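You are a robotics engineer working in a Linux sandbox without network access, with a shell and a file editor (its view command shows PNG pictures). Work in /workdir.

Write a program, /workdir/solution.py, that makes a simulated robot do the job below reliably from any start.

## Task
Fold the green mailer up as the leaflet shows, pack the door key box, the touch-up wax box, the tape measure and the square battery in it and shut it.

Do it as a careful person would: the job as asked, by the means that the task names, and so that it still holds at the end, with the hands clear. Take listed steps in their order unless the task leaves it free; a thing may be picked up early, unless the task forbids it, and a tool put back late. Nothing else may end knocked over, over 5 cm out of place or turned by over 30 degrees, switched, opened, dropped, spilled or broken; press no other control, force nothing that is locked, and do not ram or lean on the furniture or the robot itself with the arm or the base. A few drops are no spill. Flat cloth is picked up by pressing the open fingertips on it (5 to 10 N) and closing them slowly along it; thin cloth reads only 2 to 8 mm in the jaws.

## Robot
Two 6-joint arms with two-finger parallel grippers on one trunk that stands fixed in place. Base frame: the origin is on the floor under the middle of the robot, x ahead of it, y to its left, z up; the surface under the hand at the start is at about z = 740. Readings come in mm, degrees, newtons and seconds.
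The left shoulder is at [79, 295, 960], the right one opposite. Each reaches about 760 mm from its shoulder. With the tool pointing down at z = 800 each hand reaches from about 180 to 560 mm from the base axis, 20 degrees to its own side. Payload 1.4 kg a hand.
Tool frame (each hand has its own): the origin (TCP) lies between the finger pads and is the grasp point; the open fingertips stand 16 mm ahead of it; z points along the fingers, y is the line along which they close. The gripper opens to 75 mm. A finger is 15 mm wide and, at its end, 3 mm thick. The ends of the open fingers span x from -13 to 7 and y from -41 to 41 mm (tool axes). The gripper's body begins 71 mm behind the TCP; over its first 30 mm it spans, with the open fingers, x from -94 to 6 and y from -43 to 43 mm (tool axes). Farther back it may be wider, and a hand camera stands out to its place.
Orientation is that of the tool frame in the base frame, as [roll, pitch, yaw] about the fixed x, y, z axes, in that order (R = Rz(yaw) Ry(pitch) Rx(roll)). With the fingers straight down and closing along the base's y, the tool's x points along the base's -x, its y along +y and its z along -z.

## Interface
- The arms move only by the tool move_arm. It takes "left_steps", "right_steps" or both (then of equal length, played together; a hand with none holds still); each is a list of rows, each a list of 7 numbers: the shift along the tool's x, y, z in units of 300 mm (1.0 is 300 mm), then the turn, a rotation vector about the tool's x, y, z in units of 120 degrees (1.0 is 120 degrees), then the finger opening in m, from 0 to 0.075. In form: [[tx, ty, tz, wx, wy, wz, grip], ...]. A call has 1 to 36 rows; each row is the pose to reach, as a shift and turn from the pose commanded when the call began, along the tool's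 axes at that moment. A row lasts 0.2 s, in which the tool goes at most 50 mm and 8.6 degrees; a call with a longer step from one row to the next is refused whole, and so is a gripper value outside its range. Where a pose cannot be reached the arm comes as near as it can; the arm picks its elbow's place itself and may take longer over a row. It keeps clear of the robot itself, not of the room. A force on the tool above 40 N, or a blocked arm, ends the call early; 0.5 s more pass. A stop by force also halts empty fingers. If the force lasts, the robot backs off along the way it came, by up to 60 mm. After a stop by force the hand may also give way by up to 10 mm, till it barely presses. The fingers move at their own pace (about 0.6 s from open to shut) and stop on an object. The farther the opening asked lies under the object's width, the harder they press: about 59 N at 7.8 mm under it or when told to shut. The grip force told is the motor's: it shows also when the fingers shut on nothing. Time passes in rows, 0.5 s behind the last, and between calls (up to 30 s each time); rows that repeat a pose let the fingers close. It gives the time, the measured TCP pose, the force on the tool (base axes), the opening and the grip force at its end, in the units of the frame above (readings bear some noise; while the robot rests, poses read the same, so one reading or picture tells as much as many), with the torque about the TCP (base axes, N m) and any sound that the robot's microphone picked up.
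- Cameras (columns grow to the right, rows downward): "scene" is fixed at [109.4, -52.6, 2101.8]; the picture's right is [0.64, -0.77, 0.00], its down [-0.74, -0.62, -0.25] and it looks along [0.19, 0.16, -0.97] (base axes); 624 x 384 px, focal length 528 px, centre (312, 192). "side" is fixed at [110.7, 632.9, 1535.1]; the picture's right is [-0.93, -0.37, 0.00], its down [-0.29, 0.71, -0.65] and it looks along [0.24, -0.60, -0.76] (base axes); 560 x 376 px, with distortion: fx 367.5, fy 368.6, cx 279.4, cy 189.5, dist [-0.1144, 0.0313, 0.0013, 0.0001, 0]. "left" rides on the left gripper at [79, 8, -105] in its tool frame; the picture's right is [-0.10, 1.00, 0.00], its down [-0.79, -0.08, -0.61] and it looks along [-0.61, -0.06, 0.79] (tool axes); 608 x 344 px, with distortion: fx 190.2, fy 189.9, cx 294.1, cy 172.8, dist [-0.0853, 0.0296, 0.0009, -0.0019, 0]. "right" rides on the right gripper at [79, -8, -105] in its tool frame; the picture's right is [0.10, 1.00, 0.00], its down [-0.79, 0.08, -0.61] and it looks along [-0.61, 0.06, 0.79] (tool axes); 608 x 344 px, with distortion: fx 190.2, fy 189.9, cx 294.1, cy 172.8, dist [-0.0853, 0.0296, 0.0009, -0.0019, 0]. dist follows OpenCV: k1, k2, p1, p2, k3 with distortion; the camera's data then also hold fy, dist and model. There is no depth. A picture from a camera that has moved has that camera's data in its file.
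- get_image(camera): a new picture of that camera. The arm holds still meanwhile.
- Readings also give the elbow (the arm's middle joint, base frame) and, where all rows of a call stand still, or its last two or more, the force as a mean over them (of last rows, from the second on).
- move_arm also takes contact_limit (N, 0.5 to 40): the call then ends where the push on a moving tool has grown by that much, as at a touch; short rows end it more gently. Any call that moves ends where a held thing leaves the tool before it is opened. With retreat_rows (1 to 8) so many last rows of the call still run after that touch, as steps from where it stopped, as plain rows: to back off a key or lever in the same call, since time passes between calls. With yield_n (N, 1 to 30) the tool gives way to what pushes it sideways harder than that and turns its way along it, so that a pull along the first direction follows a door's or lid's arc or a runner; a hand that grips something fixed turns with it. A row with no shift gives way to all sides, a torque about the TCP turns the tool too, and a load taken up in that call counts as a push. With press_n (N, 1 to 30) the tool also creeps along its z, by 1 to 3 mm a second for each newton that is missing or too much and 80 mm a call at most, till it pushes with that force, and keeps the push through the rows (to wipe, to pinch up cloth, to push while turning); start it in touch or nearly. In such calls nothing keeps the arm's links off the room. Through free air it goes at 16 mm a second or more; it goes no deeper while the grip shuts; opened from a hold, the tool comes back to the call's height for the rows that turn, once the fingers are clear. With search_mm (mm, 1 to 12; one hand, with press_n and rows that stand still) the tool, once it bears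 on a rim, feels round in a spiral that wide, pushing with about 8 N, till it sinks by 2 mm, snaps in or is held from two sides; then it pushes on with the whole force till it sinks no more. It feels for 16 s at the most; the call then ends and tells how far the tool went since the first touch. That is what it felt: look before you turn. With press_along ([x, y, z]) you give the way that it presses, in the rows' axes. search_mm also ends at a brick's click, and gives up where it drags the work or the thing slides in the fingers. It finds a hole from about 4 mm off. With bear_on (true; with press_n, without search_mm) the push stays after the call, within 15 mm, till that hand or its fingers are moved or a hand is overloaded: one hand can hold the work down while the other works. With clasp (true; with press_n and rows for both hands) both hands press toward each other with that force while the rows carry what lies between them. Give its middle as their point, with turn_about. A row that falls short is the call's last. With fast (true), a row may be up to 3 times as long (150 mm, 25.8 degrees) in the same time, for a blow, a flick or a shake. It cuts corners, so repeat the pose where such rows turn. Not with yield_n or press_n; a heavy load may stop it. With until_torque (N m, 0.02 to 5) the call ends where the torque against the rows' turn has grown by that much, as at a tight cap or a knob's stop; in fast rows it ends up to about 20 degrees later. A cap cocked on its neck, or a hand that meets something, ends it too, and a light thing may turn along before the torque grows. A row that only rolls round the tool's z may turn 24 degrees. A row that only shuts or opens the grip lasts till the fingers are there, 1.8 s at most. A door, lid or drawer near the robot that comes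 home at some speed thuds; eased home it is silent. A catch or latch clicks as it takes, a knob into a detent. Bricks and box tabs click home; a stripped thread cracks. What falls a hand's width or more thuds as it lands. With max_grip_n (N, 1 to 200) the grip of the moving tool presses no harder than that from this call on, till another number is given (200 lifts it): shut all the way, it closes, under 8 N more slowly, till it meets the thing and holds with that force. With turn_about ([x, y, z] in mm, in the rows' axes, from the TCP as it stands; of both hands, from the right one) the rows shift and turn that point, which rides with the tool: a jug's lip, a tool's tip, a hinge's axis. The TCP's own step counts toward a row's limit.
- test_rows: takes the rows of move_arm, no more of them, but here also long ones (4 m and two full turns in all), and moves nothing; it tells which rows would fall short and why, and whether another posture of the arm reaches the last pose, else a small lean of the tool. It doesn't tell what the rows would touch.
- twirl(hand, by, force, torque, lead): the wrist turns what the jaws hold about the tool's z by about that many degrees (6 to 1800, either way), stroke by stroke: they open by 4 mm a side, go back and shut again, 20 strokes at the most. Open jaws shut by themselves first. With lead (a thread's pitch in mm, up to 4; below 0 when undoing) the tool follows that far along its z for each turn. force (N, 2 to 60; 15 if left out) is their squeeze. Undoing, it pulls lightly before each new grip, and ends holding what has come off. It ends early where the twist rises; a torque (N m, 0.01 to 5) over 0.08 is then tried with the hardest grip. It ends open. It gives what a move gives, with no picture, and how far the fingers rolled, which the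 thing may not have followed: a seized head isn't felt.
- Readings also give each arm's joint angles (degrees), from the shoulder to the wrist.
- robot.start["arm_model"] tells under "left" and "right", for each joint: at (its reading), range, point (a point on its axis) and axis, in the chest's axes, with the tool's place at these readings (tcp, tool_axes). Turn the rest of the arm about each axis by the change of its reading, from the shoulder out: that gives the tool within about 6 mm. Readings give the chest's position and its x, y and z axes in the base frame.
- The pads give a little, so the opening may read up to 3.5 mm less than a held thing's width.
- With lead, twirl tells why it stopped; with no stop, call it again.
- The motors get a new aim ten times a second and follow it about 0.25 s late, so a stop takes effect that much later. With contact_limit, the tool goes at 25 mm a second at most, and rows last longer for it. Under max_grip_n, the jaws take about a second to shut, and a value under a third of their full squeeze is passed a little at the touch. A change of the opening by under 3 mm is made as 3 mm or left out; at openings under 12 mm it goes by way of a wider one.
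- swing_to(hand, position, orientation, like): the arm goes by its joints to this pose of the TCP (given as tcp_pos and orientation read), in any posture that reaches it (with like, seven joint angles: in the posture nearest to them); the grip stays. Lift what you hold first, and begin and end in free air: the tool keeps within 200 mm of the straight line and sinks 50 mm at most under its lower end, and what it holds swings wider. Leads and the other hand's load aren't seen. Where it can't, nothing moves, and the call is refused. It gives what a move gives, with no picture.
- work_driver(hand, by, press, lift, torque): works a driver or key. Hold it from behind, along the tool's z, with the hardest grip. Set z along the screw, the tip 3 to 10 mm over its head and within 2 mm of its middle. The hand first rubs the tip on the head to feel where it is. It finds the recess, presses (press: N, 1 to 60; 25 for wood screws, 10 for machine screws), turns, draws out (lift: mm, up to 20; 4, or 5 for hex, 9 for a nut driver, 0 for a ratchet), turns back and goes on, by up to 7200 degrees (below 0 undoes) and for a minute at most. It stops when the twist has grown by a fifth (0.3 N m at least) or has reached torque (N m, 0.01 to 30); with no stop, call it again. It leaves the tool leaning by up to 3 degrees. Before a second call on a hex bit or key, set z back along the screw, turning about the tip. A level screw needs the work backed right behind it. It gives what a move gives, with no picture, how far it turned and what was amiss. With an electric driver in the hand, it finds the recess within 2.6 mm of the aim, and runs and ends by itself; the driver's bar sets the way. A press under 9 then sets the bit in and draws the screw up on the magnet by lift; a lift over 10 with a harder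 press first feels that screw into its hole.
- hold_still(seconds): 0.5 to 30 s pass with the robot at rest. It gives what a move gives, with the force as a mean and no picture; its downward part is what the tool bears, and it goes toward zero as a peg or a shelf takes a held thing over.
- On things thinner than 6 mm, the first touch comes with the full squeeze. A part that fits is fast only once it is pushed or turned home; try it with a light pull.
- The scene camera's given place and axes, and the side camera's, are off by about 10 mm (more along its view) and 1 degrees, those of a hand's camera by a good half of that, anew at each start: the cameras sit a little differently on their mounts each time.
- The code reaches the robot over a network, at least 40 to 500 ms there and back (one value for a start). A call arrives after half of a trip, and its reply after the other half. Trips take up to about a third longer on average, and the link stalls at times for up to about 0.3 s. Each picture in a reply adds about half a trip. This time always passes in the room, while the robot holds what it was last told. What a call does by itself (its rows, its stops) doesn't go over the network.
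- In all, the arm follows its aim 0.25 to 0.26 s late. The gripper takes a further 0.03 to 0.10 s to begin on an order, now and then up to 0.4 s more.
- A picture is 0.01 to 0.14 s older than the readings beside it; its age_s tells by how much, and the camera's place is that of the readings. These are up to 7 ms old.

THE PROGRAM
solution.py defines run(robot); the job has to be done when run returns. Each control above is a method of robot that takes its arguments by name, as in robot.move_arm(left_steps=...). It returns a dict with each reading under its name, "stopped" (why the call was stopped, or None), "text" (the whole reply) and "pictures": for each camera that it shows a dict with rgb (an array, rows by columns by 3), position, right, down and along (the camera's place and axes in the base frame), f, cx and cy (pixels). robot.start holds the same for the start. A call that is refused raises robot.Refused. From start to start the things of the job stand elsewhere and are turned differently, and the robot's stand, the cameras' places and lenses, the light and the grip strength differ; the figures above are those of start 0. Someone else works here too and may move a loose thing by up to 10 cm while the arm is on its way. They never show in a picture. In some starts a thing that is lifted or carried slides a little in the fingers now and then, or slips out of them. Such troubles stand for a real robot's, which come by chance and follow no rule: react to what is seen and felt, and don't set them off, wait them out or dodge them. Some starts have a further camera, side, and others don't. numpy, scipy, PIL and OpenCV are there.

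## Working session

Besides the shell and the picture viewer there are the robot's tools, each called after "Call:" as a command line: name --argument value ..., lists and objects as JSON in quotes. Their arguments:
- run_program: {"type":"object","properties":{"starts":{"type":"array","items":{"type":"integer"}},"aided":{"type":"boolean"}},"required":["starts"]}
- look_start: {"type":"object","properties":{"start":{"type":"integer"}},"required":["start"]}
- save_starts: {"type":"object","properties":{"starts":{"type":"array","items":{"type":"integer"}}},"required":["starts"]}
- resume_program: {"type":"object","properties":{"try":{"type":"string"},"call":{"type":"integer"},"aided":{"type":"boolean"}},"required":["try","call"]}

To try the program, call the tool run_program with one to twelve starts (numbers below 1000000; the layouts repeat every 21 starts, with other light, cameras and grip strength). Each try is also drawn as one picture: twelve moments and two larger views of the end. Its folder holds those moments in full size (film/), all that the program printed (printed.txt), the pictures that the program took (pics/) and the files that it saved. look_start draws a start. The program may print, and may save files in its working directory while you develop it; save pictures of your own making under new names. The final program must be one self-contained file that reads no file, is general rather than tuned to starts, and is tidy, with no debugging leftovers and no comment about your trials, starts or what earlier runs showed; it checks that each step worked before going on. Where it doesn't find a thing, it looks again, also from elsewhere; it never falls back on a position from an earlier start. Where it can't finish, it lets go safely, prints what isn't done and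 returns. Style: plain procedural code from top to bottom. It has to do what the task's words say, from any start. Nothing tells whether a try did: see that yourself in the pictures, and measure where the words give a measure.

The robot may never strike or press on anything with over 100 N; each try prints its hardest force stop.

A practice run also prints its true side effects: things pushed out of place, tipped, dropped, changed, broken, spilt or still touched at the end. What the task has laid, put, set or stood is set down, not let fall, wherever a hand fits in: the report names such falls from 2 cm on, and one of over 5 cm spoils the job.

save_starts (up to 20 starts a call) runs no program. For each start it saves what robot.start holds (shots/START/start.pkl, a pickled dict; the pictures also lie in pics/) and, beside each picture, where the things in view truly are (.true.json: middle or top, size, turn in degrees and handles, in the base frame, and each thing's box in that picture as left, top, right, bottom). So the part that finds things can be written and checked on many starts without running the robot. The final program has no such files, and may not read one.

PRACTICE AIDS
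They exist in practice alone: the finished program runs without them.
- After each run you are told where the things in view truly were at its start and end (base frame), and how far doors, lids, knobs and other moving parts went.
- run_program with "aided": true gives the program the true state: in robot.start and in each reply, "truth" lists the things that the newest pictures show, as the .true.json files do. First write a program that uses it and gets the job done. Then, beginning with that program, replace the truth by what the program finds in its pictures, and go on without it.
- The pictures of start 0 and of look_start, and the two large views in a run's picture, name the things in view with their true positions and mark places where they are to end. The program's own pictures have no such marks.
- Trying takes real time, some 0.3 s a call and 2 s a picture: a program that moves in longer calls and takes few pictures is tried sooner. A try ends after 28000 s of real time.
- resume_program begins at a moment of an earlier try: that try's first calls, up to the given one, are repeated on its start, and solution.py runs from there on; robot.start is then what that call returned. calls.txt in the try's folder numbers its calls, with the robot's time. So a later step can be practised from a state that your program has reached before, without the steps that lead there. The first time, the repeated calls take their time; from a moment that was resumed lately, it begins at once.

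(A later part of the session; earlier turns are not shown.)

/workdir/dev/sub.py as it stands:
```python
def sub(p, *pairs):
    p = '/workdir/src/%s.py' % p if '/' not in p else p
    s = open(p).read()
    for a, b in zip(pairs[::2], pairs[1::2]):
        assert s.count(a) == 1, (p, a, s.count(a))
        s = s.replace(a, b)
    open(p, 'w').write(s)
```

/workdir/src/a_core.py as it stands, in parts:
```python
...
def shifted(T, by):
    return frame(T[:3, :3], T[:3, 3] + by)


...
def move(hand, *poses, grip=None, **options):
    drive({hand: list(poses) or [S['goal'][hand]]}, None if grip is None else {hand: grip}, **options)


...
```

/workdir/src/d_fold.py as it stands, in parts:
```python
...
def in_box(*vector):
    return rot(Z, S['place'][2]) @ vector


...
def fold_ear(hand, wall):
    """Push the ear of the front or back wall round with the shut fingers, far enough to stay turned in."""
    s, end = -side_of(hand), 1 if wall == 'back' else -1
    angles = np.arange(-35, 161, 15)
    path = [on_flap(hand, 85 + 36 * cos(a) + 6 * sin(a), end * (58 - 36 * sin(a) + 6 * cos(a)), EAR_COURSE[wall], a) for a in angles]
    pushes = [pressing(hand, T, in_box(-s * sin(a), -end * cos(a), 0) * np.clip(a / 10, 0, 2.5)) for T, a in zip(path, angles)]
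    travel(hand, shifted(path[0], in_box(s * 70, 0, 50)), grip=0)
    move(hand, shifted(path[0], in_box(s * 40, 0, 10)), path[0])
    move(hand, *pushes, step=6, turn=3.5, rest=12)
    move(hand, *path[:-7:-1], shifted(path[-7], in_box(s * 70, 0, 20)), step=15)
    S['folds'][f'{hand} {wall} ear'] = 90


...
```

```bash
cd /workdir; cat src/c_see.py src/c_things.py
```

```text
# ---------------------------------------------------------------- pictures

def project(pic, C, points):
    """Pixels and depths of points for a camera standing at the frame C."""
    local = (np.asarray(points, float) - C[:3, 3]) @ C[:3, :3]
    depth = local[..., 2]
    x, y = local[..., 0] / np.maximum(depth, 1.0), local[..., 1] / np.maximum(depth, 1.0)
    k1, k2, p1, p2, k3 = np.zeros(5) if pic.get('dist') is None else pic['dist']
    r2 = np.minimum(x * x + y * y, 4.0)
    k = 1 + r2 * (k1 + r2 * (k2 + r2 * k3))
    x, y = x * k + 2 * p1 * x * y + p2 * (r2 + 2 * x * x), y * k + p1 * (r2 + 2 * y * y) + 2 * p2 * x * y
    pixels = np.stack([pic['f'] * x + pic['cx'], (pic.get('fy') or pic['f']) * y + pic['cy']], -1) - 0.5
    return np.clip(pixels, -5000, 5000), depth


def level_point(pic, C, pixel, height):
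    """The point at this height above the table that a camera without distortion shows at the pixel."""
    ray = C[:3, :3] @ np.r_[(np.asarray(pixel) - [pic['cx'], pic['cy']]) / pic['f'], 1]
    return C[:3, 3] + ray * (TABLE + height - C[2, 3]) / ray[2]


def sample(image, pixels):
    """The image's values at these pixels, and zero beyond its border."""
    flat = pixels.reshape(-1, 2).astype(np.float32)
    block = np.resize(flat, (len(flat) // 512 + 1, 512, 2))
    values = cv2.remap(image, block, None, cv2.INTER_LINEAR)
    return values.reshape(-1, *image.shape[2:])[:len(flat)].reshape(*pixels.shape[:-1], *image.shape[2:])


def fill(mask, pixels, value):
    cv2.fillPoly(mask, [np.round(8 * pixels).astype(np.int32)], value, shift=3)


def brighter_half(rgb):
    """A mask of the pixels that are mostly table and wall rather than floor and robot."""
    light = cv2.blur(rgb.sum(-1), (5, 5))
    return light >= np.median(light)


def brown_lines(rgb):
    """How much each pixel lies on a thin brown line, as the card's cut edges do, from 0 to 1."""
    red, green, blue = np.moveaxis(cv2.GaussianBlur(rgb, (0, 0), 0.6), -1, 0)
    lines = cv2.morphologyEx((2 * red - green - blue) / (red + green + blue + 30), cv2.MORPH_TOPHAT, np.ones((7, 7)))
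    return np.clip(lines / 0.12 - 0.25, 0, 1)


def green_share(rgb):
    """How much of each pixel is green card or its cut edge, from 0 to 1."""
    red, green, blue = np.moveaxis(rgb, -1, 0)
    hue = np.minimum(green - (red + blue) / 2, 1.3 * (green - red) + 0.04 * green) / (red + green + blue + 15)
    smooth = cv2.blur(hue, (5, 5))
    low = np.percentile(smooth[brighter_half(rgb)], 25)
    card = smooth[smooth > low + 0.06]
    high = np.median(card) if len(card) > 200 else low + 0.14
    faces = np.clip((hue - low) / (high - low), 0, 1).astype(np.float32)
    edges = np.minimum(brown_lines(rgb), cv2.dilate(faces, np.ones((5, 5))))
    return cv2.morphologyEx(np.maximum(faces, edges), cv2.MORPH_CLOSE, np.ones((3, 3)))


def photo(camera):
    reply = S['robot'].get_image(camera=camera)
    S['reply'] = {**S['reply'], **reply}
    pic = dict(reply['pictures'][camera], name=camera, arms=[bulk(hand, where(hand), width(hand)) for hand in HANDS if hand != camera])
    pic['rgb'] = np.asarray(pic['rgb'], np.float32)
    pic['green'] = green_share(pic['rgb'])
    pic['given'] = frame(aim(pic['along'], pic['right']), pic['position'])
    if camera in HANDS:
        pic.update(tool=reading(camera), joints=joints_for(camera, reading(camera)), width=width(camera))
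    return pic


def posed(pic):
    """The picture with its camera's frame as now known, a mask of what the robot does not hide, and what speaks for card."""
    name, clear = pic['name'], np.ones(pic['green'].shape, np.float32)
    if name in HANDS:
        C = true_pose(name, pic['joints'], S['error'][name]) @ S['mount'][name]
        finger = np.vstack([FINGER, [(11, 22, -68), (-40, 22, -68), (-80, 0, -50)]]) + pic['width'] / 2 * Y
        body = [(12, -45, -60), (12, 45, -60), (5, 52, -90), (-20, 52, -140), (-20, -52, -140), (5, -52, -90)]
        for shape in (finger, finger * [1, -1, 1], body):
            fill(clear, project(pic, S['mount'][name], shape)[0], 0)
    else:
        C = S.get('scene', pic['given'])
        clear -= S.get('other green', 0)
    for centres, radii in pic['arms']:
        for pixel, depth, radius in zip(*project(pic, C, centres), radii):
            if depth > 60:
                cv2.circle(clear, (int(pixel[0]), int(pixel[1])), int(pic['f'] * radius / depth), 0, -1)
    clear = cv2.erode(clear, np.ones((7, 7)), borderValue=0)
    tint = cv2.blur(pic['rgb'] + 4, (3, 3))
    tint /= tint.sum(-1, keepdims=True)
    grey = np.linalg.norm(tint - np.median(tint[brighter_half(pic['rgb']) & (pic['green'] < 0.5)], 0), axis=-1) < 0.1
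    evidence = pic['green'] - grey * (1 - pic['green'])
    return dict(pic, camera=C, clear=clear, evidence=evidence * clear, brown=cv2.dilate(brown_lines(pic['rgb']), np.ones((3, 3))) * clear)


def normals_in_picture(pixels, ahead):
    along = ahead - pixels
    return np.stack([along[:, 1], -along[:, 0]], 1) / (np.linalg.norm(along, axis=1)[:, None] + 1e-9)


def best_step(score, offsets, reach):
    """The offset and the height of each row's peak, with a slight liking for the middle."""
    k = np.clip(np.argmax(score * (1 - 0.3 * (offsets / reach) ** 2), 1), 1, len(offsets) - 2)
    before, peak, after = (score[np.arange(len(k)), k + step] for step in (-1, 0, 1))
    return offsets[k] + 0.5 * np.clip(0.5 * (before - after) / np.minimum(before - 2 * peak + after, -1e-6), -1, 1), peak


# ---------------------------------------------------------------- seeing the mailer

def silhouette(pic, C, place, folds):
    pixels = project(pic, C, folded(on_table(place), folds, RIM_POINT + CARD / 2 * Z))[0]
    mask = np.zeros(pic['green'].shape, np.float32)
    for number in range(len(PANELS)):
        fill(mask, pixels[RIM_PANEL == number], 1)
    return mask


def agreement(pics, place, folds):
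    """The area in mm2 that these pictures show green where the mailer would be, less the area that they show grey."""
    return sum(np.vdot(pic['evidence'], silhouette(pic, pic['camera'], place, folds))
               * (np.linalg.norm(pic['camera'][:3, 3] - on_table(place)[:3, 3]) / pic['f']) ** 2 for pic in pics)


def top_edge(pics, place, folds, name):
    """How clearly these pictures show a cut edge along the top of this panel."""
    rim, beyond = (folded(on_table(place), folds, RIM_POINT + CARD / 2 * Z + d) for d in (0, RIM_NORMAL))
    top = rim[(RIM_PANEL == list(PANELS).index(name)) & (beyond[:, 2] > rim[:, 2] + 0.6)]
    return sum(sample(pic['brown'], project(pic, pic['camera'], top)[0]).mean() for pic in pics if len(top))


def best_shift(pic, mask, reach):
    """How well at best the mask covers the picture's green when shifted by up to reach pixels, and by what shift."""
    left, top, wide, high = cv2.boundingRect(mask.astype(np.uint8))
    if not wide:
        return 0.0, np.zeros(2)
    field = np.pad(pic['evidence'], reach)[top:top + high + 2 * reach, left:left + wide + 2 * reach]
    _, score, _, corner = cv2.minMaxLoc(cv2.matchTemplate(field, mask[top:top + high, left:left + wide], cv2.TM_CCORR))
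    return score, np.array(corner) - reach


def rough_place(scene, place, folds, turns, reach):
    """The mailer's place from the scene picture, sought within reach of this place and at these turns from it."""
    C, found = scene['camera'], []
    middle = project(scene, C, on_table(place)[:3, 3])[0]
    for turn in turns:
        mask = silhouette(scene, C, place + turn * Z, folds)
        score, shift = best_shift(scene, mask, int(reach * scene['f'] / (C[2, 3] - TABLE)))
        found.append((score, *level_point(scene, C, middle + 0.5 + shift, 0)[:2], wrapped(place[2] + turn)))
    return np.array(max(found)[1:])


def better_place(pics, place, folds, turns, reach):
    """This place or the one that the scene picture suggests, whichever agrees better with all the pictures."""
    return max(place, rough_place(pics[0], place, folds, turns, reach), key=lambda place: agreement(pics, place, folds))


def find_edges(pic, C, place, folds, reach):
    """The rim points that stand against the background: panels, points, the edges' pixels and normals, and how many were sought."""
    box = on_table(place)
    rim = folded(box, folds, RIM_POINT)
    outward, face = (((folded(box, folds, RIM_POINT + d) - rim) * (C[:3, 3] - rim)).sum(1) > 0 for d in (RIM_NORMAL, Z))
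    points = RIM_POINT + CARD * Z * (outward != face)[:, None]
    (pixels, depth), (ahead, _), (inside, _) = (project(pic, C, folded(box, folds, p)) for p in (
        points, points + np.cross(RIM_NORMAL, Z), RIM_POINT - 2 * RIM_NORMAL + CARD / 2 * Z))
    normals = normals_in_picture(pixels, ahead)
    normals *= np.sign(((pixels - inside) * normals).sum(1))[:, None]
    mask = silhouette(pic, C, place, folds)
    inner, near, far = (sample(mask, pixels + d * normals) > 0.5 for d in (-2, 2.5, reach + 3))
    sought = inner & ~near & ~far & (depth > 20) & (sample(pic['clear'], pixels) > 0.99)
    offsets = np.arange(-reach - 3, reach + 3.01, 0.5)
    run = np.cumsum(sample(pic['green'], pixels[:, None] + offsets[:, None] * normals[:, None]), 1)
    shift, strength = best_step((2 * run[:, 6:-6] - run[:, :-12] - run[:, 12:]) / 6, offsets[6:-6] + 0.25, reach)
    found = pixels + shift[:, None] * normals
    seen = sought & (strength > 0.35) & (sample(pic['clear'], found) > 0.99)
    return RIM_PANEL[seen], points[seen], found[seen], normals[seen], sought.sum()


def fit_outline(pics, place, guess, free, place_sigma, camera_sigmas, reaches):
    """Fit the mailer's place, the free folds and the cameras to the edges in these pictures.

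    Gives the place, the folds, the cameras' frames, the last camera's covariance, and how many edge points fit and were sought.
    """
    def unpack(x):
        cameras = [nudged(pic['camera'], by) for pic, by in zip(pics, x[3 + len(free):].reshape(-1, 6))]
        return x[:3], {**guess, **dict(zip(free, x[3:]))}, cameras

    def misses(x):
        place, folds, cameras = unpack(x)
        return np.concatenate([((project(pic, C, folded(on_table(place), folds, points, numbers))[0] - found) * normals).sum(1)
                               for pic, C, (numbers, points, found, normals, _) in zip(pics, cameras, edges)])

    x = centre = np.r_[place, [guess[name] for name in free], np.zeros(6 * len(pics))]
    sigma = np.r_[[place_sigma] * 3, [3] * len(free), np.repeat(camera_sigmas, 3)]
    for reach in reaches:
        place, folds, cameras = unpack(x)
        edges = [find_edges(pic, C, place, folds, reach) for pic, C in zip(pics, cameras)]
        x, cover = solve(misses, x, centre, sigma, max(0.7, reach / 4), 2)
    return *unpack(x), cover[-6:, -6:], np.sum(np.abs(misses(x)) < 1.2), sum(edge[-1] for edge in edges)


def recognise(pics, changed, turns, reach):
    """Update the mailer's place and folds from these pictures, the scene's first, and tell whether its outline fits them."""
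    folds = dict(S['folds'])
    place = better_place(pics, S['place'], folds, turns, reach)
    loose = [] if not folds['back'] else ['lid'] if folds['right outer'] > 80 else ['front', 'back', 'lid']
    free = [name for name in FOLDS if name in (*changed, *loose)]
    cameras = [(1.0, 0.03)] + [(1.2, 0.4)] * (len(pics) - 1)

    def liking(angles):
        tried = {**folds, **angles}
        cut = sum(top_edge(pics, place, tried, name) for name in angles if name.endswith(('ear', 'front')))
        return agreement(pics, place, tried) + 1200 * cut - 3 * sum(abs(tried[name] - S['folds'][name]) for name in angles)

    for _ in range(2):
        for name in changed:
            if name == 'base':  # either the base or the back wall lies flat
                choices = [dict(base=tip, back=back, front=front) for back in range(5, 86, 10) for tip in (0, back) for front in range(10, 86, 15)]
            else:
                choices = [{name: angle} for angle in range(-20, 131, 5)]
            folds.update(max(choices, key=liking))
        place = better_place(pics, place, folds, range(-4, 5, 2), 25)
        place, folds, _, _, hits, sought = fit_outline(pics, place, folds, free, 10, cameras, (7, 5, 3, 2))
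    if hits > max(40, 0.5 * sought):
        S['place'], S['folds'] = place, dict(folds, base=folds['base'] * (folds['base'] > 5))
    return hits > max(40, 0.5 * sought)


def survey(*changed):
    """Look at the mailer with the scene camera and the free hands' cameras, and note its place and the changed folds."""
    free_hands = [hand for hand in HANDS if hand not in (S['holder'], S['carrying'])]
    for aside in (0, 90):
        stand_back(*free_hands)
        if aside:
            drive({hand: [shifted(lookout(hand), [-20, aside * side_of(hand), -40])] for hand in free_hands}, rest=1)
        S['pictures'] = [posed(photo(camera)) for camera in ('scene', *free_hands)]
        if recognise(S['pictures'], changed, range(-24, 25, 4), 130) or recognise(S['pictures'], FOLDS, range(-180, 180, 5), 300):
            return
    raise RuntimeError('the mailer is not to be made out')


def glance(*changed):
    """Note the mailer's place and the changed folds with the hands where they are, and tell whether it could be made out."""
    return recognise([posed(photo(camera)) for camera in ('scene', *HANDS)], changed, range(-24, 25, 4), 130)


def expect_in_place():
    """Make sure with the scene camera that the mailer still lies where it was last seen."""
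    scene = posed(photo('scene'))
    place = rough_place(scene, S['place'], S['folds'], range(-24, 25, 4), 130)
    gain = agreement([scene], place, S['folds']) - max(0, agreement([scene], S['place'], S['folds']))
    expect(gain < 2000 or np.linalg.norm(wrapped(place - S['place'])) < 9, 'the mailer has been moved')


# ---------------------------------------------------------------- calibration

def fit_mount(hand, pics):
    """Find how the hand's camera sits, from the outlines of the open fingers in its pictures."""
    pic, given = pics[0], inv(pics[0]['tool']) @ pics[0]['given']
    points, ahead = [], []
    for a, b, count in zip(FINGER, FINGER[1:], (8, 6, 1, 1, 7, 9, 5)):
        for side in (1, -1):
            for share in (np.arange(count) + 0.5) / count * 0.8 + 0.1:
                points.append((a + share * (b - a) + 37.5 * Y) * [1, side, 1])
                ahead.append(points[-1] + side * unit(b - a) * [1, side, 1])
    rgb = cv2.GaussianBlur(np.mean([p['rgb'] for p in pics], 0), (0, 0), 0.7)
    light = rgb[..., 1] + 1.5 * np.maximum(0, rgb[..., 1] - (rgb[..., 0] + rgb[..., 2]) / 2)

    def outline(x):
        pixels = project(pic, nudged(given, x), points)[0]
        return pixels, normals_in_picture(pixels, project(pic, nudged(given, x), ahead)[0])

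    def contrast(x):
        pixels, normals = outline(x)
        outside, inside = sample(light, pixels + 3 * normals), sample(light, pixels - 3 * normals)
        return np.minimum((outside - inside) / (outside + inside + 10), 0.25).mean()

    x = max((np.array([a, b, c, 0, 0, 0.0]) for a in range(-15, 16, 3) for b in range(-9, 10, 3) for c in range(-18, 19, 3)), key=contrast)
    for reach in (5, 3, 2, 2):
        pixels, normals = outline(x)
        offsets = np.arange(-reach - 1, reach + 1.01, 0.5)
        profile = sample(light, pixels[:, None] + offsets[:, None] * normals[:, None])
        found = pixels + best_step(profile[:, 4:] - profile[:, :-4], offsets[2:-2], 10 * reach)[0][:, None] * normals
        x, _ = solve(lambda x: ((outline(x)[0] - found) * normals).sum(1), x, 0, [10] * 3 + [0.6] * 3, max(0.4, reach / 5), 4)
    S['mount'][hand] = nudged(given, x)


def sight_blank(pic):
    """Where the hand's camera stood in the flat blank's frame, and the weight of that sighting; None if the outline does not fit."""
    pic = posed(pic)
    across_px, down_px = best_shift(pic, silhouette(pic, pic['camera'], S['place'], {}), 30)[1]
    pic['camera'] = pic['camera'] @ frame(rot([down_px, -across_px, 0], np.degrees(0.8 / pic['f'])), np.zeros(3))
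    _, _, (C,), cover, hits, sought = fit_outline([pic], S['place'], {}, [], 0.001, [30, 8], (16, 10, 6, 4, 3, 3))
    if hits < max(50, 0.5 * sought):
        return None
    lever = np.eye(6)
    lever[:3, 3:] = np.radians(np.cross(np.eye(3), C[:3, 3] - (C @ inv(S['mount'][pic['name']]))[:3, 3])).T
    noise = 4 * cover + lever @ np.diag([0.8] * 3 + [0.2] * 3) ** 2 @ lever.T
    return pic, inv(on_table(S['place'])) @ C, np.linalg.inv(np.linalg.cholesky(noise))


def fit_arms(sightings):
    """Fit the errors of both arms and the blank's place to the sightings."""
    def unpack(x):
        return dict(zip(HANDS, x[3:].reshape(2, -1)))

    def residuals(x):
        misses = []
        for pic, C, weight in sightings:
            hand, seen = pic['name'], on_table(x[:3]) @ C
            reckoned = true_pose(hand, pic['joints'], unpack(x)[hand]) @ S['mount'][hand]
            misses.append(weight @ np.r_[reckoned[:3, 3] - seen[:3, 3], turn_of(reckoned @ inv(seen))])
        return np.concatenate(misses)

    x = np.r_[S['place'], S['error']['left'], S['error']['right']]
    x, _ = solve(residuals, x, np.r_[S['place'], 0 * x[3:]], np.r_[[100] * 3, ERROR_SIGMA, ERROR_SIGMA], 1.5, 4)
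    S['place'], S['error'] = x[:3], unpack(x)


def study_poses(hand):
    """Poses over the flat blank, like those that the hand will work in."""
    s = side_of(hand)
    courses = (((400, 110, 870), (0, 0, -1), (-1, 0, 0)), ((400, 150, 830), (0.1, -1.2, -1), (-1, 0, 0)),
               ((390, 130, 850), (0.15, -0.6, -1), (-0.5, -1, 0)), ((400, 30, 850), (0.5, 0, -1), (-1, 0, 0)),
               ((390, -10, 840), (0, -0.25, -1), (-1, 0.4, 0)), ((360, 60, 830), (0, -0.7, -1), (0, 1, 0)))
    return [lookout(hand)] + [frame(aim(np.multiply(z, [1, s, 1]), np.multiply(x, [1, s, 1])), np.multiply(p, [1, s, 1])) for p, z, x in courses]


def find_blank(scene):
    place = rough_place(scene, np.array([400.0, 0, 0]), {}, range(-180, 180, 5), 300)
    place, _, _, _, hits, sought = fit_outline([scene], rough_place(scene, place, {}, range(-6, 7), 30), {}, [], 10, [(0.01, 0.01)], (5, 3, 2))
    expect(hits > max(40, 0.3 * sought), 'the flat mailer is not to be seen')
    return place


def calibrate():
    """Use the flat blank as a target to learn how the cameras sit and how far the arms' readings are off."""
    stand_back(*HANDS)
    S['place'] = first = find_blank(posed(photo('scene')))
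    sightings = []
    for hand in HANDS:
        pics = []
        for T in study_poses(hand):
            move(hand, *by_joints(hand, T), grip=75, step=42, turn=7.5, rest=1)
            pics.append(photo(hand))
        stand_back(hand)
        fit_mount(hand, pics)
        for some in (pics[:2], pics[2:]):
            sightings += [sighting for sighting in map(sight_blank, some) if sighting]
            expect(sightings, "the hands' cameras do not make the flat mailer out")
            fit_arms(sightings)
    S['goal'] = {hand: where(hand) for hand in HANDS}
    scene = posed(photo('scene'))
    last = find_blank(scene)
    expect(np.linalg.norm(wrapped(last - first)) < 4, 'the mailer was moved while it was being measured')
    expect(len(sightings) >= 9, "the hands' cameras do not make the flat mailer out")
    scene['camera'] = on_table(S['place']) @ inv(on_table(last)) @ scene['camera']
    S['scene'] = fit_outline([scene], S['place'], {}, [], 0.001, [(10, 0.5)], (3, 2, 2))[2][0]
    blank = cv2.dilate(silhouette(scene, S['scene'], S['place'], {}), np.ones((15, 15)))
    S['other green'] = (cv2.blur(scene['green'], (7, 7)) > 0.6) & (blank == 0)


# ---------------------------------------------------------------- seeing the things

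THICK = 17.0
SIZE = {'door key box': (65, 40), 'touch-up wax box': (70, 28), 'tape measure': (44, 44), 'square battery': (48, 26)}
HUE = {'touch-up wax box': (1, 0), 'tape measure': (0.2, 1), 'square battery': (-0.6, -0.8)}  # red over green, green over blue
CLEAR = {'door key box': 0.4, 'touch-up wax box': 0.22, 'tape measure': 0.2, 'square battery': 0.12}  # least contrast of the outline


def table_points(height):
    """Points 5 mm apart all over the table's reachable part."""
    return np.stack(np.meshgrid(np.arange(150, 731, 5), np.arange(-520, 521, 5), TABLE + height), -1)[:, :, 0]


def likeness(pic, name):
    """How much each pixel looks like this thing: the key box is white, the others go by their hue."""
    light = np.log(cv2.GaussianBlur(pic['rgb'], (0, 0), 0.6) + 12)
    pixels = project(pic, pic['camera'], table_points(0)[20:-20, 20:-25])[0]
    bare = (sample(pic['clear'], pixels) > 0.9) & (sample(pic['green'], pixels) < 0.3)
    light -= np.median(sample(light, pixels)[bare], 0) if bare.any() else np.median(light, (0, 1))
    hue = light[..., :2] - light[..., 1:]
    if name in HUE:
        a, b = unit(HUE[name])
        return (hue @ [a, b] - np.abs(hue @ [-b, a])) / 0.6
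    white, size = light.min(-1), int(180 * pic['f'] / (pic['camera'][2, 3] - TABLE))
    grey = pic['clear'] * (np.linalg.norm(hue, axis=-1) < 0.25)
    table = grey * (white > -0.6)
    around = cv2.blur(white * table, (size, size)) / (cv2.blur(table, (size, size)) + 1e-3)
    shade = cv2.erode(silhouette(pic, pic['camera'], S['place'], S['folds']), np.ones((5, 5)))
    return grey * (white - around + shade) / 0.35


def stand_out(pic, like, name, places):
    """How clearly the thing's outline shows on all four sides at each of these places."""
    sides = []
    for quarter in range(4):
        half, span = np.roll(SIZE[name], quarter) / 2
        out = np.stack([cos(places[:, 2] + 90 * quarter), sin(places[:, 2] + 90 * quarter), 0 * places[:, 2]], 1)
        middle = places * [1, 1, 0] + TABLE * Z + half * out
        edge = middle[:, None] + np.linspace(-0.85, 0.85, 7)[:, None] * span * np.cross(Z, out)[:, None]
        comb = edge[:, :, None] + np.array([-4, -2.5, -1, 1, 2.5, 4])[:, None] * out[:, None, None]
        steps = []
        for height in (THICK, 0):
            pixels = project(pic, pic['camera'], comb + height * Z)[0]
            steps.append((sample(like, pixels) @ [1, 1, 1, -1, -1, -1] * sample(pic['clear'], pixels).min(2)).mean(1) / 3)
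        facing = ((pic['camera'][:3, 3] - middle) * out).sum(1) > 0
        sides.append(np.where(facing, steps[1] if name in HUE else np.maximum(*steps), steps[0]))
    return np.prod(np.maximum(sides, 0.002), 0) ** 0.25


def spot_thing(pic, name, gain, near=None):
    """The thing's likeliest place in this picture, anywhere or within 60 mm of a place, and how clearly it shows there (over 1 is clear)."""
    like, points = np.clip(gain * likeness(pic, name), 0, 1).astype(np.float32), table_points(THICK)
    pixels = project(pic, pic['camera'], points)[0]
    above = cv2.GaussianBlur(sample(like * pic['clear'], pixels), (0, 0), 1.6)
    around = np.sort([np.roll(above, (round(11 * cos(a)), round(11 * sin(a))), (0, 1)) for a in range(0, 360, 30)], 0)
    blobs = above - around[-2]
    blobs[((points - pic['camera'][:3, 3]) ** 2).sum(-1) > 4.2 * pic['f'] * (pic['camera'][2, 3] - TABLE)] = 0
    if near is not None:
        blobs[np.linalg.norm(points[..., :2] - near[:2], axis=-1) > 60] = 0
    peaks = (blobs == cv2.dilate(blobs, np.ones((5, 5)))) & (blobs > 0.01)
    best = 0.0, None
    for place in [*points[peaks][np.argsort(-blobs[peaks])[:5]] * [1, 1, 0], *[near] * (near is not None)]:
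        for shift, turn, count in ((10, 90, 7), (3, 9, 3), (1, 3, 3)):
            places = place + np.stack(np.meshgrid(*[np.linspace(-shift, shift, 7)] * 2, np.linspace(-turn, turn, 2 * count + 1)), -1).reshape(-1, 3)
            scores = stand_out(pic, like, name, places)
            place = places[np.argmax(scores)]
        if scores.max() / CLEAR[name] > best[0]:
            best = scores.max() / CLEAR[name], place
    return best


def search_poses(hand):
    """Poses from which the hand's camera sees the inner, the outer and the nearest parts of its side of the table."""
    s = side_of(hand)
    sideways = aim(-Z, s * Y)
    return [upright(hand, [370, 50 * s, 925], 10), frame(sideways, [390, max(420 * s, WALL + 110), 930]), frame(sideways, [390, 220 * s, 960])]


def note_things(pics, names, gain=1):
    """Note the places of those of these things that the pictures show clearly, and give the names of the others."""
    for name in names:
        clearness, place = max((spot_thing(pic, name, gain) for pic in pics), key=lambda found: found[0])
        S['things'].pop(name, None)
        if clearness > 1:
            S['things'][name] = place
    return [name for name in names if name not in S['things']]


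def find_things(*names):
    """Find these things in the latest pictures, else by looking from elsewhere, else by their fainter signs in all of these."""
    pics = list(S['pictures'])
    missing = note_things(pics, names)
    for hand in HANDS:
        for T in search_poses(hand):
            if missing:
                travel(hand, T, grip=75)
                move(hand)
                pics += [posed(photo('scene')), posed(photo(hand))]
                missing = note_things(pics[-2:], missing)
        stand_back(hand)
    for gain in (2, 4):
        missing = note_things(pics, missing, gain)
    expect(not missing, f"the {' and the '.join(missing)} could not be seen")
```

```bash
cd /workdir; cat dev/hooks.py dev/build.py dev/lg.sh dev/sub.py; cat tmp/c1.py
```

```text
# ================================================================ dev hooks
import pickle, copy, base64, zlib, inspect, time, traceback
np.set_printoptions(precision=1, suppress=True, linewidth=220)
DEV = {'n': 0, 'skip': None, 'ck': {}, 'shots': 0, 'truth': {}, 'depth': 0}
TRUTH_NAME = {'front wall': 'front', 'back wall': 'back', 'lid': 'lid', 'tuck flap': 'tuck'}
for _s in HANDS:
    TRUTH_NAME.update({_s + ' front ear': _s + ' front ear', _s + ' back ear': _s + ' back ear', _s + ' lid wing': _s + ' wing',
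                       _s + ' outer wall': _s + ' outer', _s + ' wall top': _s + ' top', _s + ' inner wall': _s + ' inner'})
def note(*a):
    with open('log.txt', 'a') as f: print(*a, file=f)
def short(n): return 'Tip' if n == 'base' else ''.join(w[0] for w in n.split()).upper() if ' ' in n else n[0].upper() + n[1]
class Counter:
    def __init__(s, robot): s.robot, s.start, s.Refused = robot, robot.start, robot.Refused
    def __getattr__(s, name):
        def f(**k):
            DEV['n'] += 1
            r = getattr(s.robot, name)(**k)
            take_truth(r)
            return r
        return f
def take_truth(r):
    if 'truth' not in r: return
    DEV['raw'] = r['truth']; DEV['fresh'] = set()
    for t in r['truth']:
        n = t['name']
        if n == 'green mailer' or n in SIZE: DEV['truth'][n] = np.array([*t['centre'][:2], t['yaw'], t['centre'][2], t.get('tilt', 0)]); DEV['fresh'].add(n)
        if n == 'green mailer': DEV['truth']['base'] = t.get('tilt', 0); DEV['fresh'].add('base')
        elif 'now' in t and n[13:] in TRUTH_NAME: DEV['truth'][TRUTH_NAME[n[13:]]] = t['now']; DEV['fresh'].add(TRUTH_NAME[n[13:]])
def mapped(name='green mailer'):
    if name not in DEV['truth']: return None
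    T = DEV.get('map', np.eye(4)) @ on_table(DEV['truth'][name][:3])
    return np.r_[T[:2, 3], np.degrees(np.arctan2(T[1, 0], T[0, 0]))]
def ints(v): return '(' + ','.join('%d' % round(x) for x in v) + ')'
def truth_line():
    if 'green mailer' not in DEV['truth']: return ''
    b = DEV['truth']['green mailer']
    return 'box%s%s ' % (ints(mapped()), '^%d/%d' % (b[3] - 741, b[4]) if b[3] > 743 or b[4] > 2 else '') + ' '.join('%s=%.0f' % (short(n), DEV['truth'][n]) for n in FOLDS[1:] if n in DEV['fresh'] and abs(DEV['truth'][n]) > 2.5)
_play = play
def play(paths, grips, **options):
    DEV['depth'] += 1
    try: _play(paths, grips, **options)
    finally:
        DEV['depth'] -= 1
        r = S['reply']; f = sys._getframe(1)
        while f.f_code.co_name in ('play', 'drive', 'move', 'travel', '<listcomp>', '<dictcomp>'): f = f.f_back
        if r['stopped'] or 'short by' in r['text'] or not DEV['depth'] and f.f_code.co_name not in ('find_command',):
            B = on_table(S['place']) if 'place' in S else np.eye(4)
            note('  %d t%.0f %s:%d' % (DEV['n'], r['clock'], f.f_code.co_name, f.f_lineno - f.f_code.co_firstlineno),
                 *['%s%s w%.0f%s F%s' % (h[0], ints(apply(inv(B) @ where(h), TIP)), width(h), '/%.0f' % r[h + '_grasp_force'] if 2 < r[h + '_grasp_force'] < 30 else '', ints(np.array(r[h + '_ft_force']) @ B[:3, :3])) for h in HANDS if h in paths or f.f_code.co_name in ('overfold_long_walls', 'bend_over')], truth_line(),
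                 *['STOP ' + r['stopped'][:90]] * 1 if r['stopped'] else [], *re.findall(r'heard[^\n]*', r['text'])[:1],
                 *['SHORT ' + x[:110] for x in re.findall(r'row \d+: ([^)]*short[^)]*)', r['text'].replace(' (1 is at the shoulder)', ''))[:1]])
import sys
def light_state(): return copy.deepcopy({k: v for k, v in S.items() if k not in ('robot', 'reply', 'pictures')})
_photo = photo
def photo(camera):
    pic = _photo(camera)
    DEV.setdefault('photos', []).append(dict({k: v for k, v in pic.items() if k != 'green'}, rgb=pic['rgb'].astype(np.uint8)))
    return pic
def dump(kind, **more):
    DEV['shots'] += 1
    pickle.dump(dict(more, kind=kind, n=DEV['n'], pics=DEV.get('photos', []), truth=copy.deepcopy(DEV['truth']), fresh=set(DEV.get('fresh', ())), map=DEV.get('map'), after=light_state()), open('%s_%04d.pkl' % (kind, DEV['n']), 'wb'))
    DEV['photos'] = []
_calibrate = calibrate
def calibrate():
    t0 = time.process_time()
    try: _calibrate()
    finally: dump('cal')
    if 'green mailer' in DEV['truth']: DEV['map'] = on_table(S['place']) @ inv(on_table(DEV['truth']['green mailer'][:3]))
    note('CAL', S['place'], DEV['truth'].get('green mailer'), S['error'], 'cpu %.0f' % (time.process_time() - t0))
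_survey = survey
def survey(*changed, **k):
    if DEV['skip']: return
    before, t0 = light_state(), time.process_time(); DEV['photos'] = []
    try: _survey(*changed, **k)
    except RuntimeError as e:
        note('SURVEY FAILED', e)
        if not OVERRIDE: raise
    finally: dump('survey', before=before, changed=changed)
    tr = DEV['truth']
    note('SURVEY', DEV['n'], ints(S['place']), 'err', wrapped(S['place'] - mapped()) if tr else '', ' '.join('%s=%.0f%s' % (short(n), S['folds'][n], '/%.0f' % tr[n] if n in DEV.get('fresh', ()) else '') for n in FOLDS if max(abs(S['folds'][n]), abs(tr.get(n, 0))) > 4), 'cpu %.1f' % (time.process_time() - t0))
    if OVERRIDE and tr:
        if np.abs(wrapped(S['place'] - mapped())).max() > 5: S['place'] = mapped(); note('OVERRIDE place')
        for n in FOLDS:
            if n in DEV['fresh'] and abs(S['folds'][n] - tr[n]) > 12: S['folds'][n] = tr[n]; note('OVERRIDE', n)
_glance = glance
def glance(*changed):
    before = light_state(); DEV['photos'] = []
    try: return _glance(*changed)
    finally:
        dump('glance', before=before, changed=changed); tr = DEV['truth']
        note('GLANCE', DEV['n'], ints(S['place']), 'err', wrapped(S['place'] - mapped()) if tr else '', ' '.join('%s=%.0f/%.0f' % (short(n), S['folds'][n], tr.get(n, 0)) for n in changed))
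_find_things = find_things
def find_things(*names):
    if DEV['skip']: return
    try: _find_things(*names)
    except RuntimeError as e:
        note('FIND FAILED', e)
        if not OVERRIDE: raise
    finally:
        if DEV.get('photos'): dump('find', names=names)
    for n in names:
        p, t = S['things'].get(n), mapped(n)
        note('THING', n, p, 'true', t, DEV['truth'][n][3:] if t is not None else '', 'in box', place_in_box(n) if p is not None else '')
        if OVERRIDE and t is not None and (p is None or np.linalg.norm(p[:2] - t[:2]) > 12): S['things'][n] = t; note('OVERRIDE', n)
_spot = spot_thing
def spot_thing(pic, name, gain, near=None):
    c, p = _spot(pic, name, gain, near)
    if near is not None:
        note('   SPOT', name, '%.1f' % c, p, 'true', mapped(name)); dump('spot', name=name, near=near)
    return c, p
_hold, _measure_up, _attempt = hold, measure_up, attempt
def hold(*a):
    if not DEV['skip']: _hold(*a)
def measure_up():
    if 'SAVED' in globals():
        DEV['skip'], DEV['n'], st, DEV['map'], DEV['truth'] = pickle.loads(zlib.decompress(base64.b64decode(SAVED)))
        st['folds'].setdefault('base', 0.0); S.update(st); take_truth(S['reply']); DEV['saved'] = copy.deepcopy(st); S['things'].update({n: np.zeros(3) for n in SIZE if n not in S['things']})
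    else: _measure_up()
def attempt(what, *a, **k):
    if DEV['skip']:
        if what != DEV['skip']: return
        DEV['skip'] = None; S.update(DEV['saved'])
        S['pictures'] = [posed(photo(c)) for c in ('scene', *[h for h in HANDS if h != S['holder']])]
    else:
        DEV['ck'][what] = (what, DEV['n'], light_state(), DEV.get('map'), copy.deepcopy(DEV['truth'])); pickle.dump(DEV['ck'], open('ckpt.pkl', 'wb'))
    note('ATTEMPT', what, 'call', DEV['n'], 't%.0f' % S['reply']['clock'])
    if STOP and what.startswith(STOP): raise KeyboardInterrupt
    _attempt(what, *a, **k)
_print = print
def print(*a, **k):
    if 'file' not in k: note('PRINT', *a)
    _print(*a, **k)
_run = run
def run(robot):
    take_truth(robot.start)
    try: _run(Counter(robot))
    except KeyboardInterrupt: note('STOPPED')
    except Exception: note(traceback.format_exc()); raise
    note('END t%.0f calls %d' % (S['reply']['clock'], DEV['n']))
_in_place = expect_in_place
def expect_in_place():
    DEV['photos'] = []
    try: _in_place()
    finally: dump('check')
_drive = drive
def drive(paths, grips=None, step=25.0, turn=5.0, rest=0, **options):
    f = sys._getframe(1)
    while f.f_code.co_name in ('move', 'travel'): f = f.f_back
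    n = max(map(len, paths.values()))
    if f.f_code.co_name in SPLIT and step < 10 and n > 3:
        for k in range(0, n, 2): _drive({h: p[k:k + 2] for h, p in paths.items()}, grips, step, turn, rest * (k + 2 >= n), **options)
    else: _drive(paths, grips, step, turn, rest, **options)
# python3 dev/build.py [dev] [override] [stop=TEXT] [run=045_start11 at=TEXT] [extra=file]
import sys, pickle, base64, zlib, glob, py_compile
opt = dict((a.split('=', 1) + [1])[:2] for a in sys.argv[1:])
src = '\n\n\n'.join(open('/workdir/src/%s.py' % f).read().strip('\n') for f in 'a_core b_model c_see c_things d_fold e_pack f_run'.split()) + '\n'
if 'extra' in opt: src += open(opt['extra']).read()
if opt:
    src += '\nOVERRIDE, STOP, SPLIT = %r, %r, %r\n' % ('override' in opt, opt.get('stop'), opt.get('split', '').split(',')) + open('/workdir/dev/hooks.py').read()
if 'run' in opt:
    d = glob.glob('/workdir/runs/%s*' % opt['run'])[0]
    ck = pickle.load(open(d + '/ckpt.pkl', 'rb'))
    st = [v for k, v in ck.items() if opt['at'] in k][0]
    src += '\nSAVED = %r\n' % base64.b64encode(zlib.compress(pickle.dumps(st)))
    print('resume', d.split('/')[-1], 'call', st[1], st[0])
open('/workdir/solution.py', 'w').write(src)
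py_compile.compile('/workdir/solution.py', doraise=True)
print(len(src.splitlines()), 'lines')
#!/bin/bash
# lg.sh run [from-regex] [to-regex]: compact log
sed -n "/${2:-.}/,/${3:-^END}/p" /workdir/runs/$1*/log.txt | grep -v "stand_back\|find_things:\|calibrate:" | sed -E 's/ (Fr|Ba|[RL](FE|BE|O|T|I))=(8[89]|9[012])( |$)/ /g; s/ (Fr|Ba|[RL](FE|BE|O|T|I))=(8[89]|9[012])( |$)/ /g; s/^  //' | cut -c1-${W:-190}
def sub(p, *pairs):
    p = '/workdir/src/%s.py' % p if '/' not in p else p
    s = open(p).read()
    for a, b in zip(pairs[::2], pairs[1::2]):
        assert s.count(a) == 1, (p, a, s.count(a))
        s = s.replace(a, b)
    open(p, 'w').write(s)
SRC='a_core b_model d_fold'
exec(open('/workdir/dev/chk.py').read())
def st(f,*a):
    print(f.__name__,*a); f(*a)
def back(): stand_back(*[h for h in HANDS if h!=S['holder']])
for h,yaw,y in (('right',0,-45),('left',180,45)):
    S['folds']=dict.fromkeys(FOLDS,0.); S['place']=np.array([360,y,yaw*1.])
    st(lift_front_edge,h); S['folds']['front']=16; st(crease_long_walls,h,np.array([379,y,yaw*1.])); back(); st(overfold_long_walls,h); back(); st(turn_mailer,other(h)); back()
if len(sys.argv)>1: sys.exit()
st(take_front,'right',83); st(fold_ear,'left','back'); st(fold_ear,'left','front'); back(); release_front(); back()
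st(take_front,'left',83); st(fold_ear,'right','back'); st(fold_ear,'right','front'); back(); S['folds']['back']=68
travel('right',from_side('right',200,-5,110,50))
for f in right_back_wall,get_under_flap,crease_wall_top,right_back_wall,roll_side_wall,seat_side_wall,press_side_wall: st(f,'right')
back(); release_front(); back(); st(take_front,'right',90); travel('left',from_side('left',200,-5,110,50))
for f in get_under_flap,crease_wall_top,roll_side_wall,seat_side_wall,press_side_wall: st(f,'left')
back(); st(crease_tuck,'left'); back(); st(fold_wing,'left'); back(); release_front(); back(); st(take_front,'left',90); st(fold_wing,'right'); back(); release_front(); back(); st(shut_lid,'right'); back()
print(S['time'])
```

```bash
cd /workdir; python3 tmp/c1.py > tmp/c1_before.txt 2>&1; python3 - <<'E'
exec(open('dev/sub.py').read())
sub('d_fold', "    move(hand, shifted(path[0], in_box(s * 40, 0, 10)), path[0])\n", "    move(hand, shifted(path[0], in_box(s * 40, end * 18, 10)), shifted(path[0], in_box(s * 6, end * 18, 0)), path[0])\n")
E
python3 tmp/c1.py > tmp/c1_after.txt 2>&1; diff tmp/c1_before.txt tmp/c1_after.txt; cat dev/chk.py | head -80; grep -A8 "^fold_ear" tmp/c1_after.txt | cut -c1-200
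```

```text
20c20
<    fold_ear:230 (3 rows): R w15~leaf 14
---
>    fold_ear:230 (4 rows): R body~leaf 3, R w15~leaf -1
73c73
< 982.5999999999995
---
> 984.1999999999994
# offline checker: fake robot that follows the goal poses
import sys, inspect
for f in SRC.split(): exec(open('/workdir/src/%s.py' % f).read())
from scipy.spatial import cKDTree
np.set_printoptions(precision=0, suppress=True, linewidth=200)
_o = {}
for f in 'base cam model vis dbg act clear view'.split(): exec(open('/workdir/dev/%s.py' % f).read(), _o)
short = _o['short']
LEAF = [((646, 148), (546, -260)), ((578, 420), (578, -260))]; SKIP = ()
def leaf_gap(P):
    g = 1e9
    for a, b in LEAF:
        a, b = np.array(a, float), np.array(b, float); t = unit(np.r_[b - a, 0]); n = np.cross(Z, t); up = cos(28) * Z + sin(28) * n; m = np.cross(up, t)
        q = P - np.r_[a, 740]; s, h, d = q @ t, q @ up, q @ (cos(28) * n - sin(28) * Z)
        e = np.hypot(np.maximum(0, np.maximum(-s, s - np.linalg.norm(b - a))), np.maximum(0, h - 300))
        g = min(g, np.where(e > 0, np.hypot(e, d), -d).min())
    return g
NEAR = 12; ROWS = []; QUIET = False; ITEMS_AT = []
def audit(tag, transit, seq):
    worst = {}
    def low(k, v): worst[k] = min(worst.get(k, 1e9), v)
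    F = panel_frames(S['folds']); box = on_table(S['place'])
    for st, moving in seq:
        parts = {h: _o['hand_parts'](h, *st[h]) for h in HANDS}
        allp = {h: np.vstack(list(parts[h].values())) for h in HANDS}
        low('pair', cKDTree(allp['left'][::3]).query(allp['right'][::3])[0].min())
        for h in moving:
            T, w = st[h]; q = joints_for(h, T); H = h[0].upper()
            m = np.r_[np.minimum(q - LOWEST, HIGHEST - q), q[2] - 30]; low(H + ' J%d' % m.argmin(), m.min())
            low(H + ' slab', _o['body_gap'](_o['spheres'](h, T, w)[0])); [low('%s %s~leaf' % (H, k), leaf_gap(P)) for k, P in parts[h].items()]
            if h == 'right':
                c, r = bulk(h, T, w); low('R wall', (c[:, 1] - r).min() + 450)
            for k, P in parts[h].items():
                if k[0] != 'f': low('%s %s~table' % (H, k), P[:, 2].min() - TABLE)
                out = P[(np.abs(P[:, 1]) > 310) & (P[:, 0] > 290)]
                if len(out): low('%s %s~item' % (H, k), out[:, 2].min() - TABLE - 17)
                if transit:
                    for n in PANELS: low('%s %s~%s' % (H, k, short(n)), _o['panel_gap'](P[::2], box @ F[n], PANELS[n][3]))
    lim = lambda k: 15 if 'wall' in k else 8 if ' J' in k else 20 if k == 'pair' else 15 if 'slab' in k or 'leaf' in k else 6 if 'table' in k or 'item' in k else NEAR
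    bad = ['%s %.0f' % kv for kv in worst.items() if kv[1] < lim(kv[0]) and not any(k in kv[0] for k in SKIP)]
    if bad and not QUIET: print('  ', tag, '(%d rows):' % len(seq), ', '.join(bad))
def drive(paths, grips=None, step=25.0, turn=5.0, rest=0, **options):
    rows = in_rows(S['goal'], paths, grips or {}, step, turn); n = len(list(rows.values())[0])
    S['time'] = S.get('time', 0) + 0.2 * (n + rest) + 1.0
    st = [f for f in inspect.stack()[1:5] if f.function not in ('move', 'travel', 'drive')][0]
    seq = [({h: rows[h][i] if h in rows else (S['goal'][h], S['grip'][h]) for h in HANDS}, list(rows)) for i in sorted(set(range(0, n, 2)) | {n - 1})]
    if not QUIET: audit('%s:%d' % (st.function, st.lineno), step >= 40 or st.function in ALWAYS, seq)
    for h in rows: S['goal'][h], S['grip'][h] = rows[h][-1]
ALWAYS = ()
def width(hand): return 70 if inspect.stack()[1].function == 'lift_front_edge' else 3
def where(hand): return S['goal'][hand]
def expect_in_place(): pass
def survey(*a): pass
class Fake:
    def hold_still(s, **k): pass
S.update(robot=Fake(), goal={h: lookout(h) for h in HANDS}, grip=dict.fromkeys(HANDS, 75), astray=set(), clicks=0, folds=dict.fromkeys(FOLDS, 0.0), holder=None, carrying=None)
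def show(tag=''):
    _o['SHOTS'].append((tag, panel_frames(S['folds']), on_table(S['place']), {h: _o['hand_parts'](h, S['goal'][h], S['grip'][h]) for h in HANDS}))
render = _o['render']

def one(tag, h, T, w=0, panels=True):
    print(tag, joints_for(h, T)); audit('     ', panels, [({h: (T, w), other(h): (S['goal'][other(h)], S['grip'][other(h)])}, [h])])
def glance(*a): S['folds']['tuck']=max(S['folds']['tuck'],80); return True

def fingertip(hand): return np.array([0, 0, 30.])
def expect(c, t): pass
fold_ear left back
fold_ear left front
take_front left 83
fold_ear right back
   fold_ear:230 (4 rows): R body~leaf 3, R w15~leaf -1
fold_ear right front
right_back_wall right
   right_back_wall:266 (7 rows): R body~leaf 8
   right_back_wall:267 (6 rows): R body~table 2
   right_back_wall:269 (5 rows): R body~leaf 8
get_under_flap right
crease_wall_top right
   crease_wall_top:286 (17 rows): R body~table 1
right_back_wall right
```

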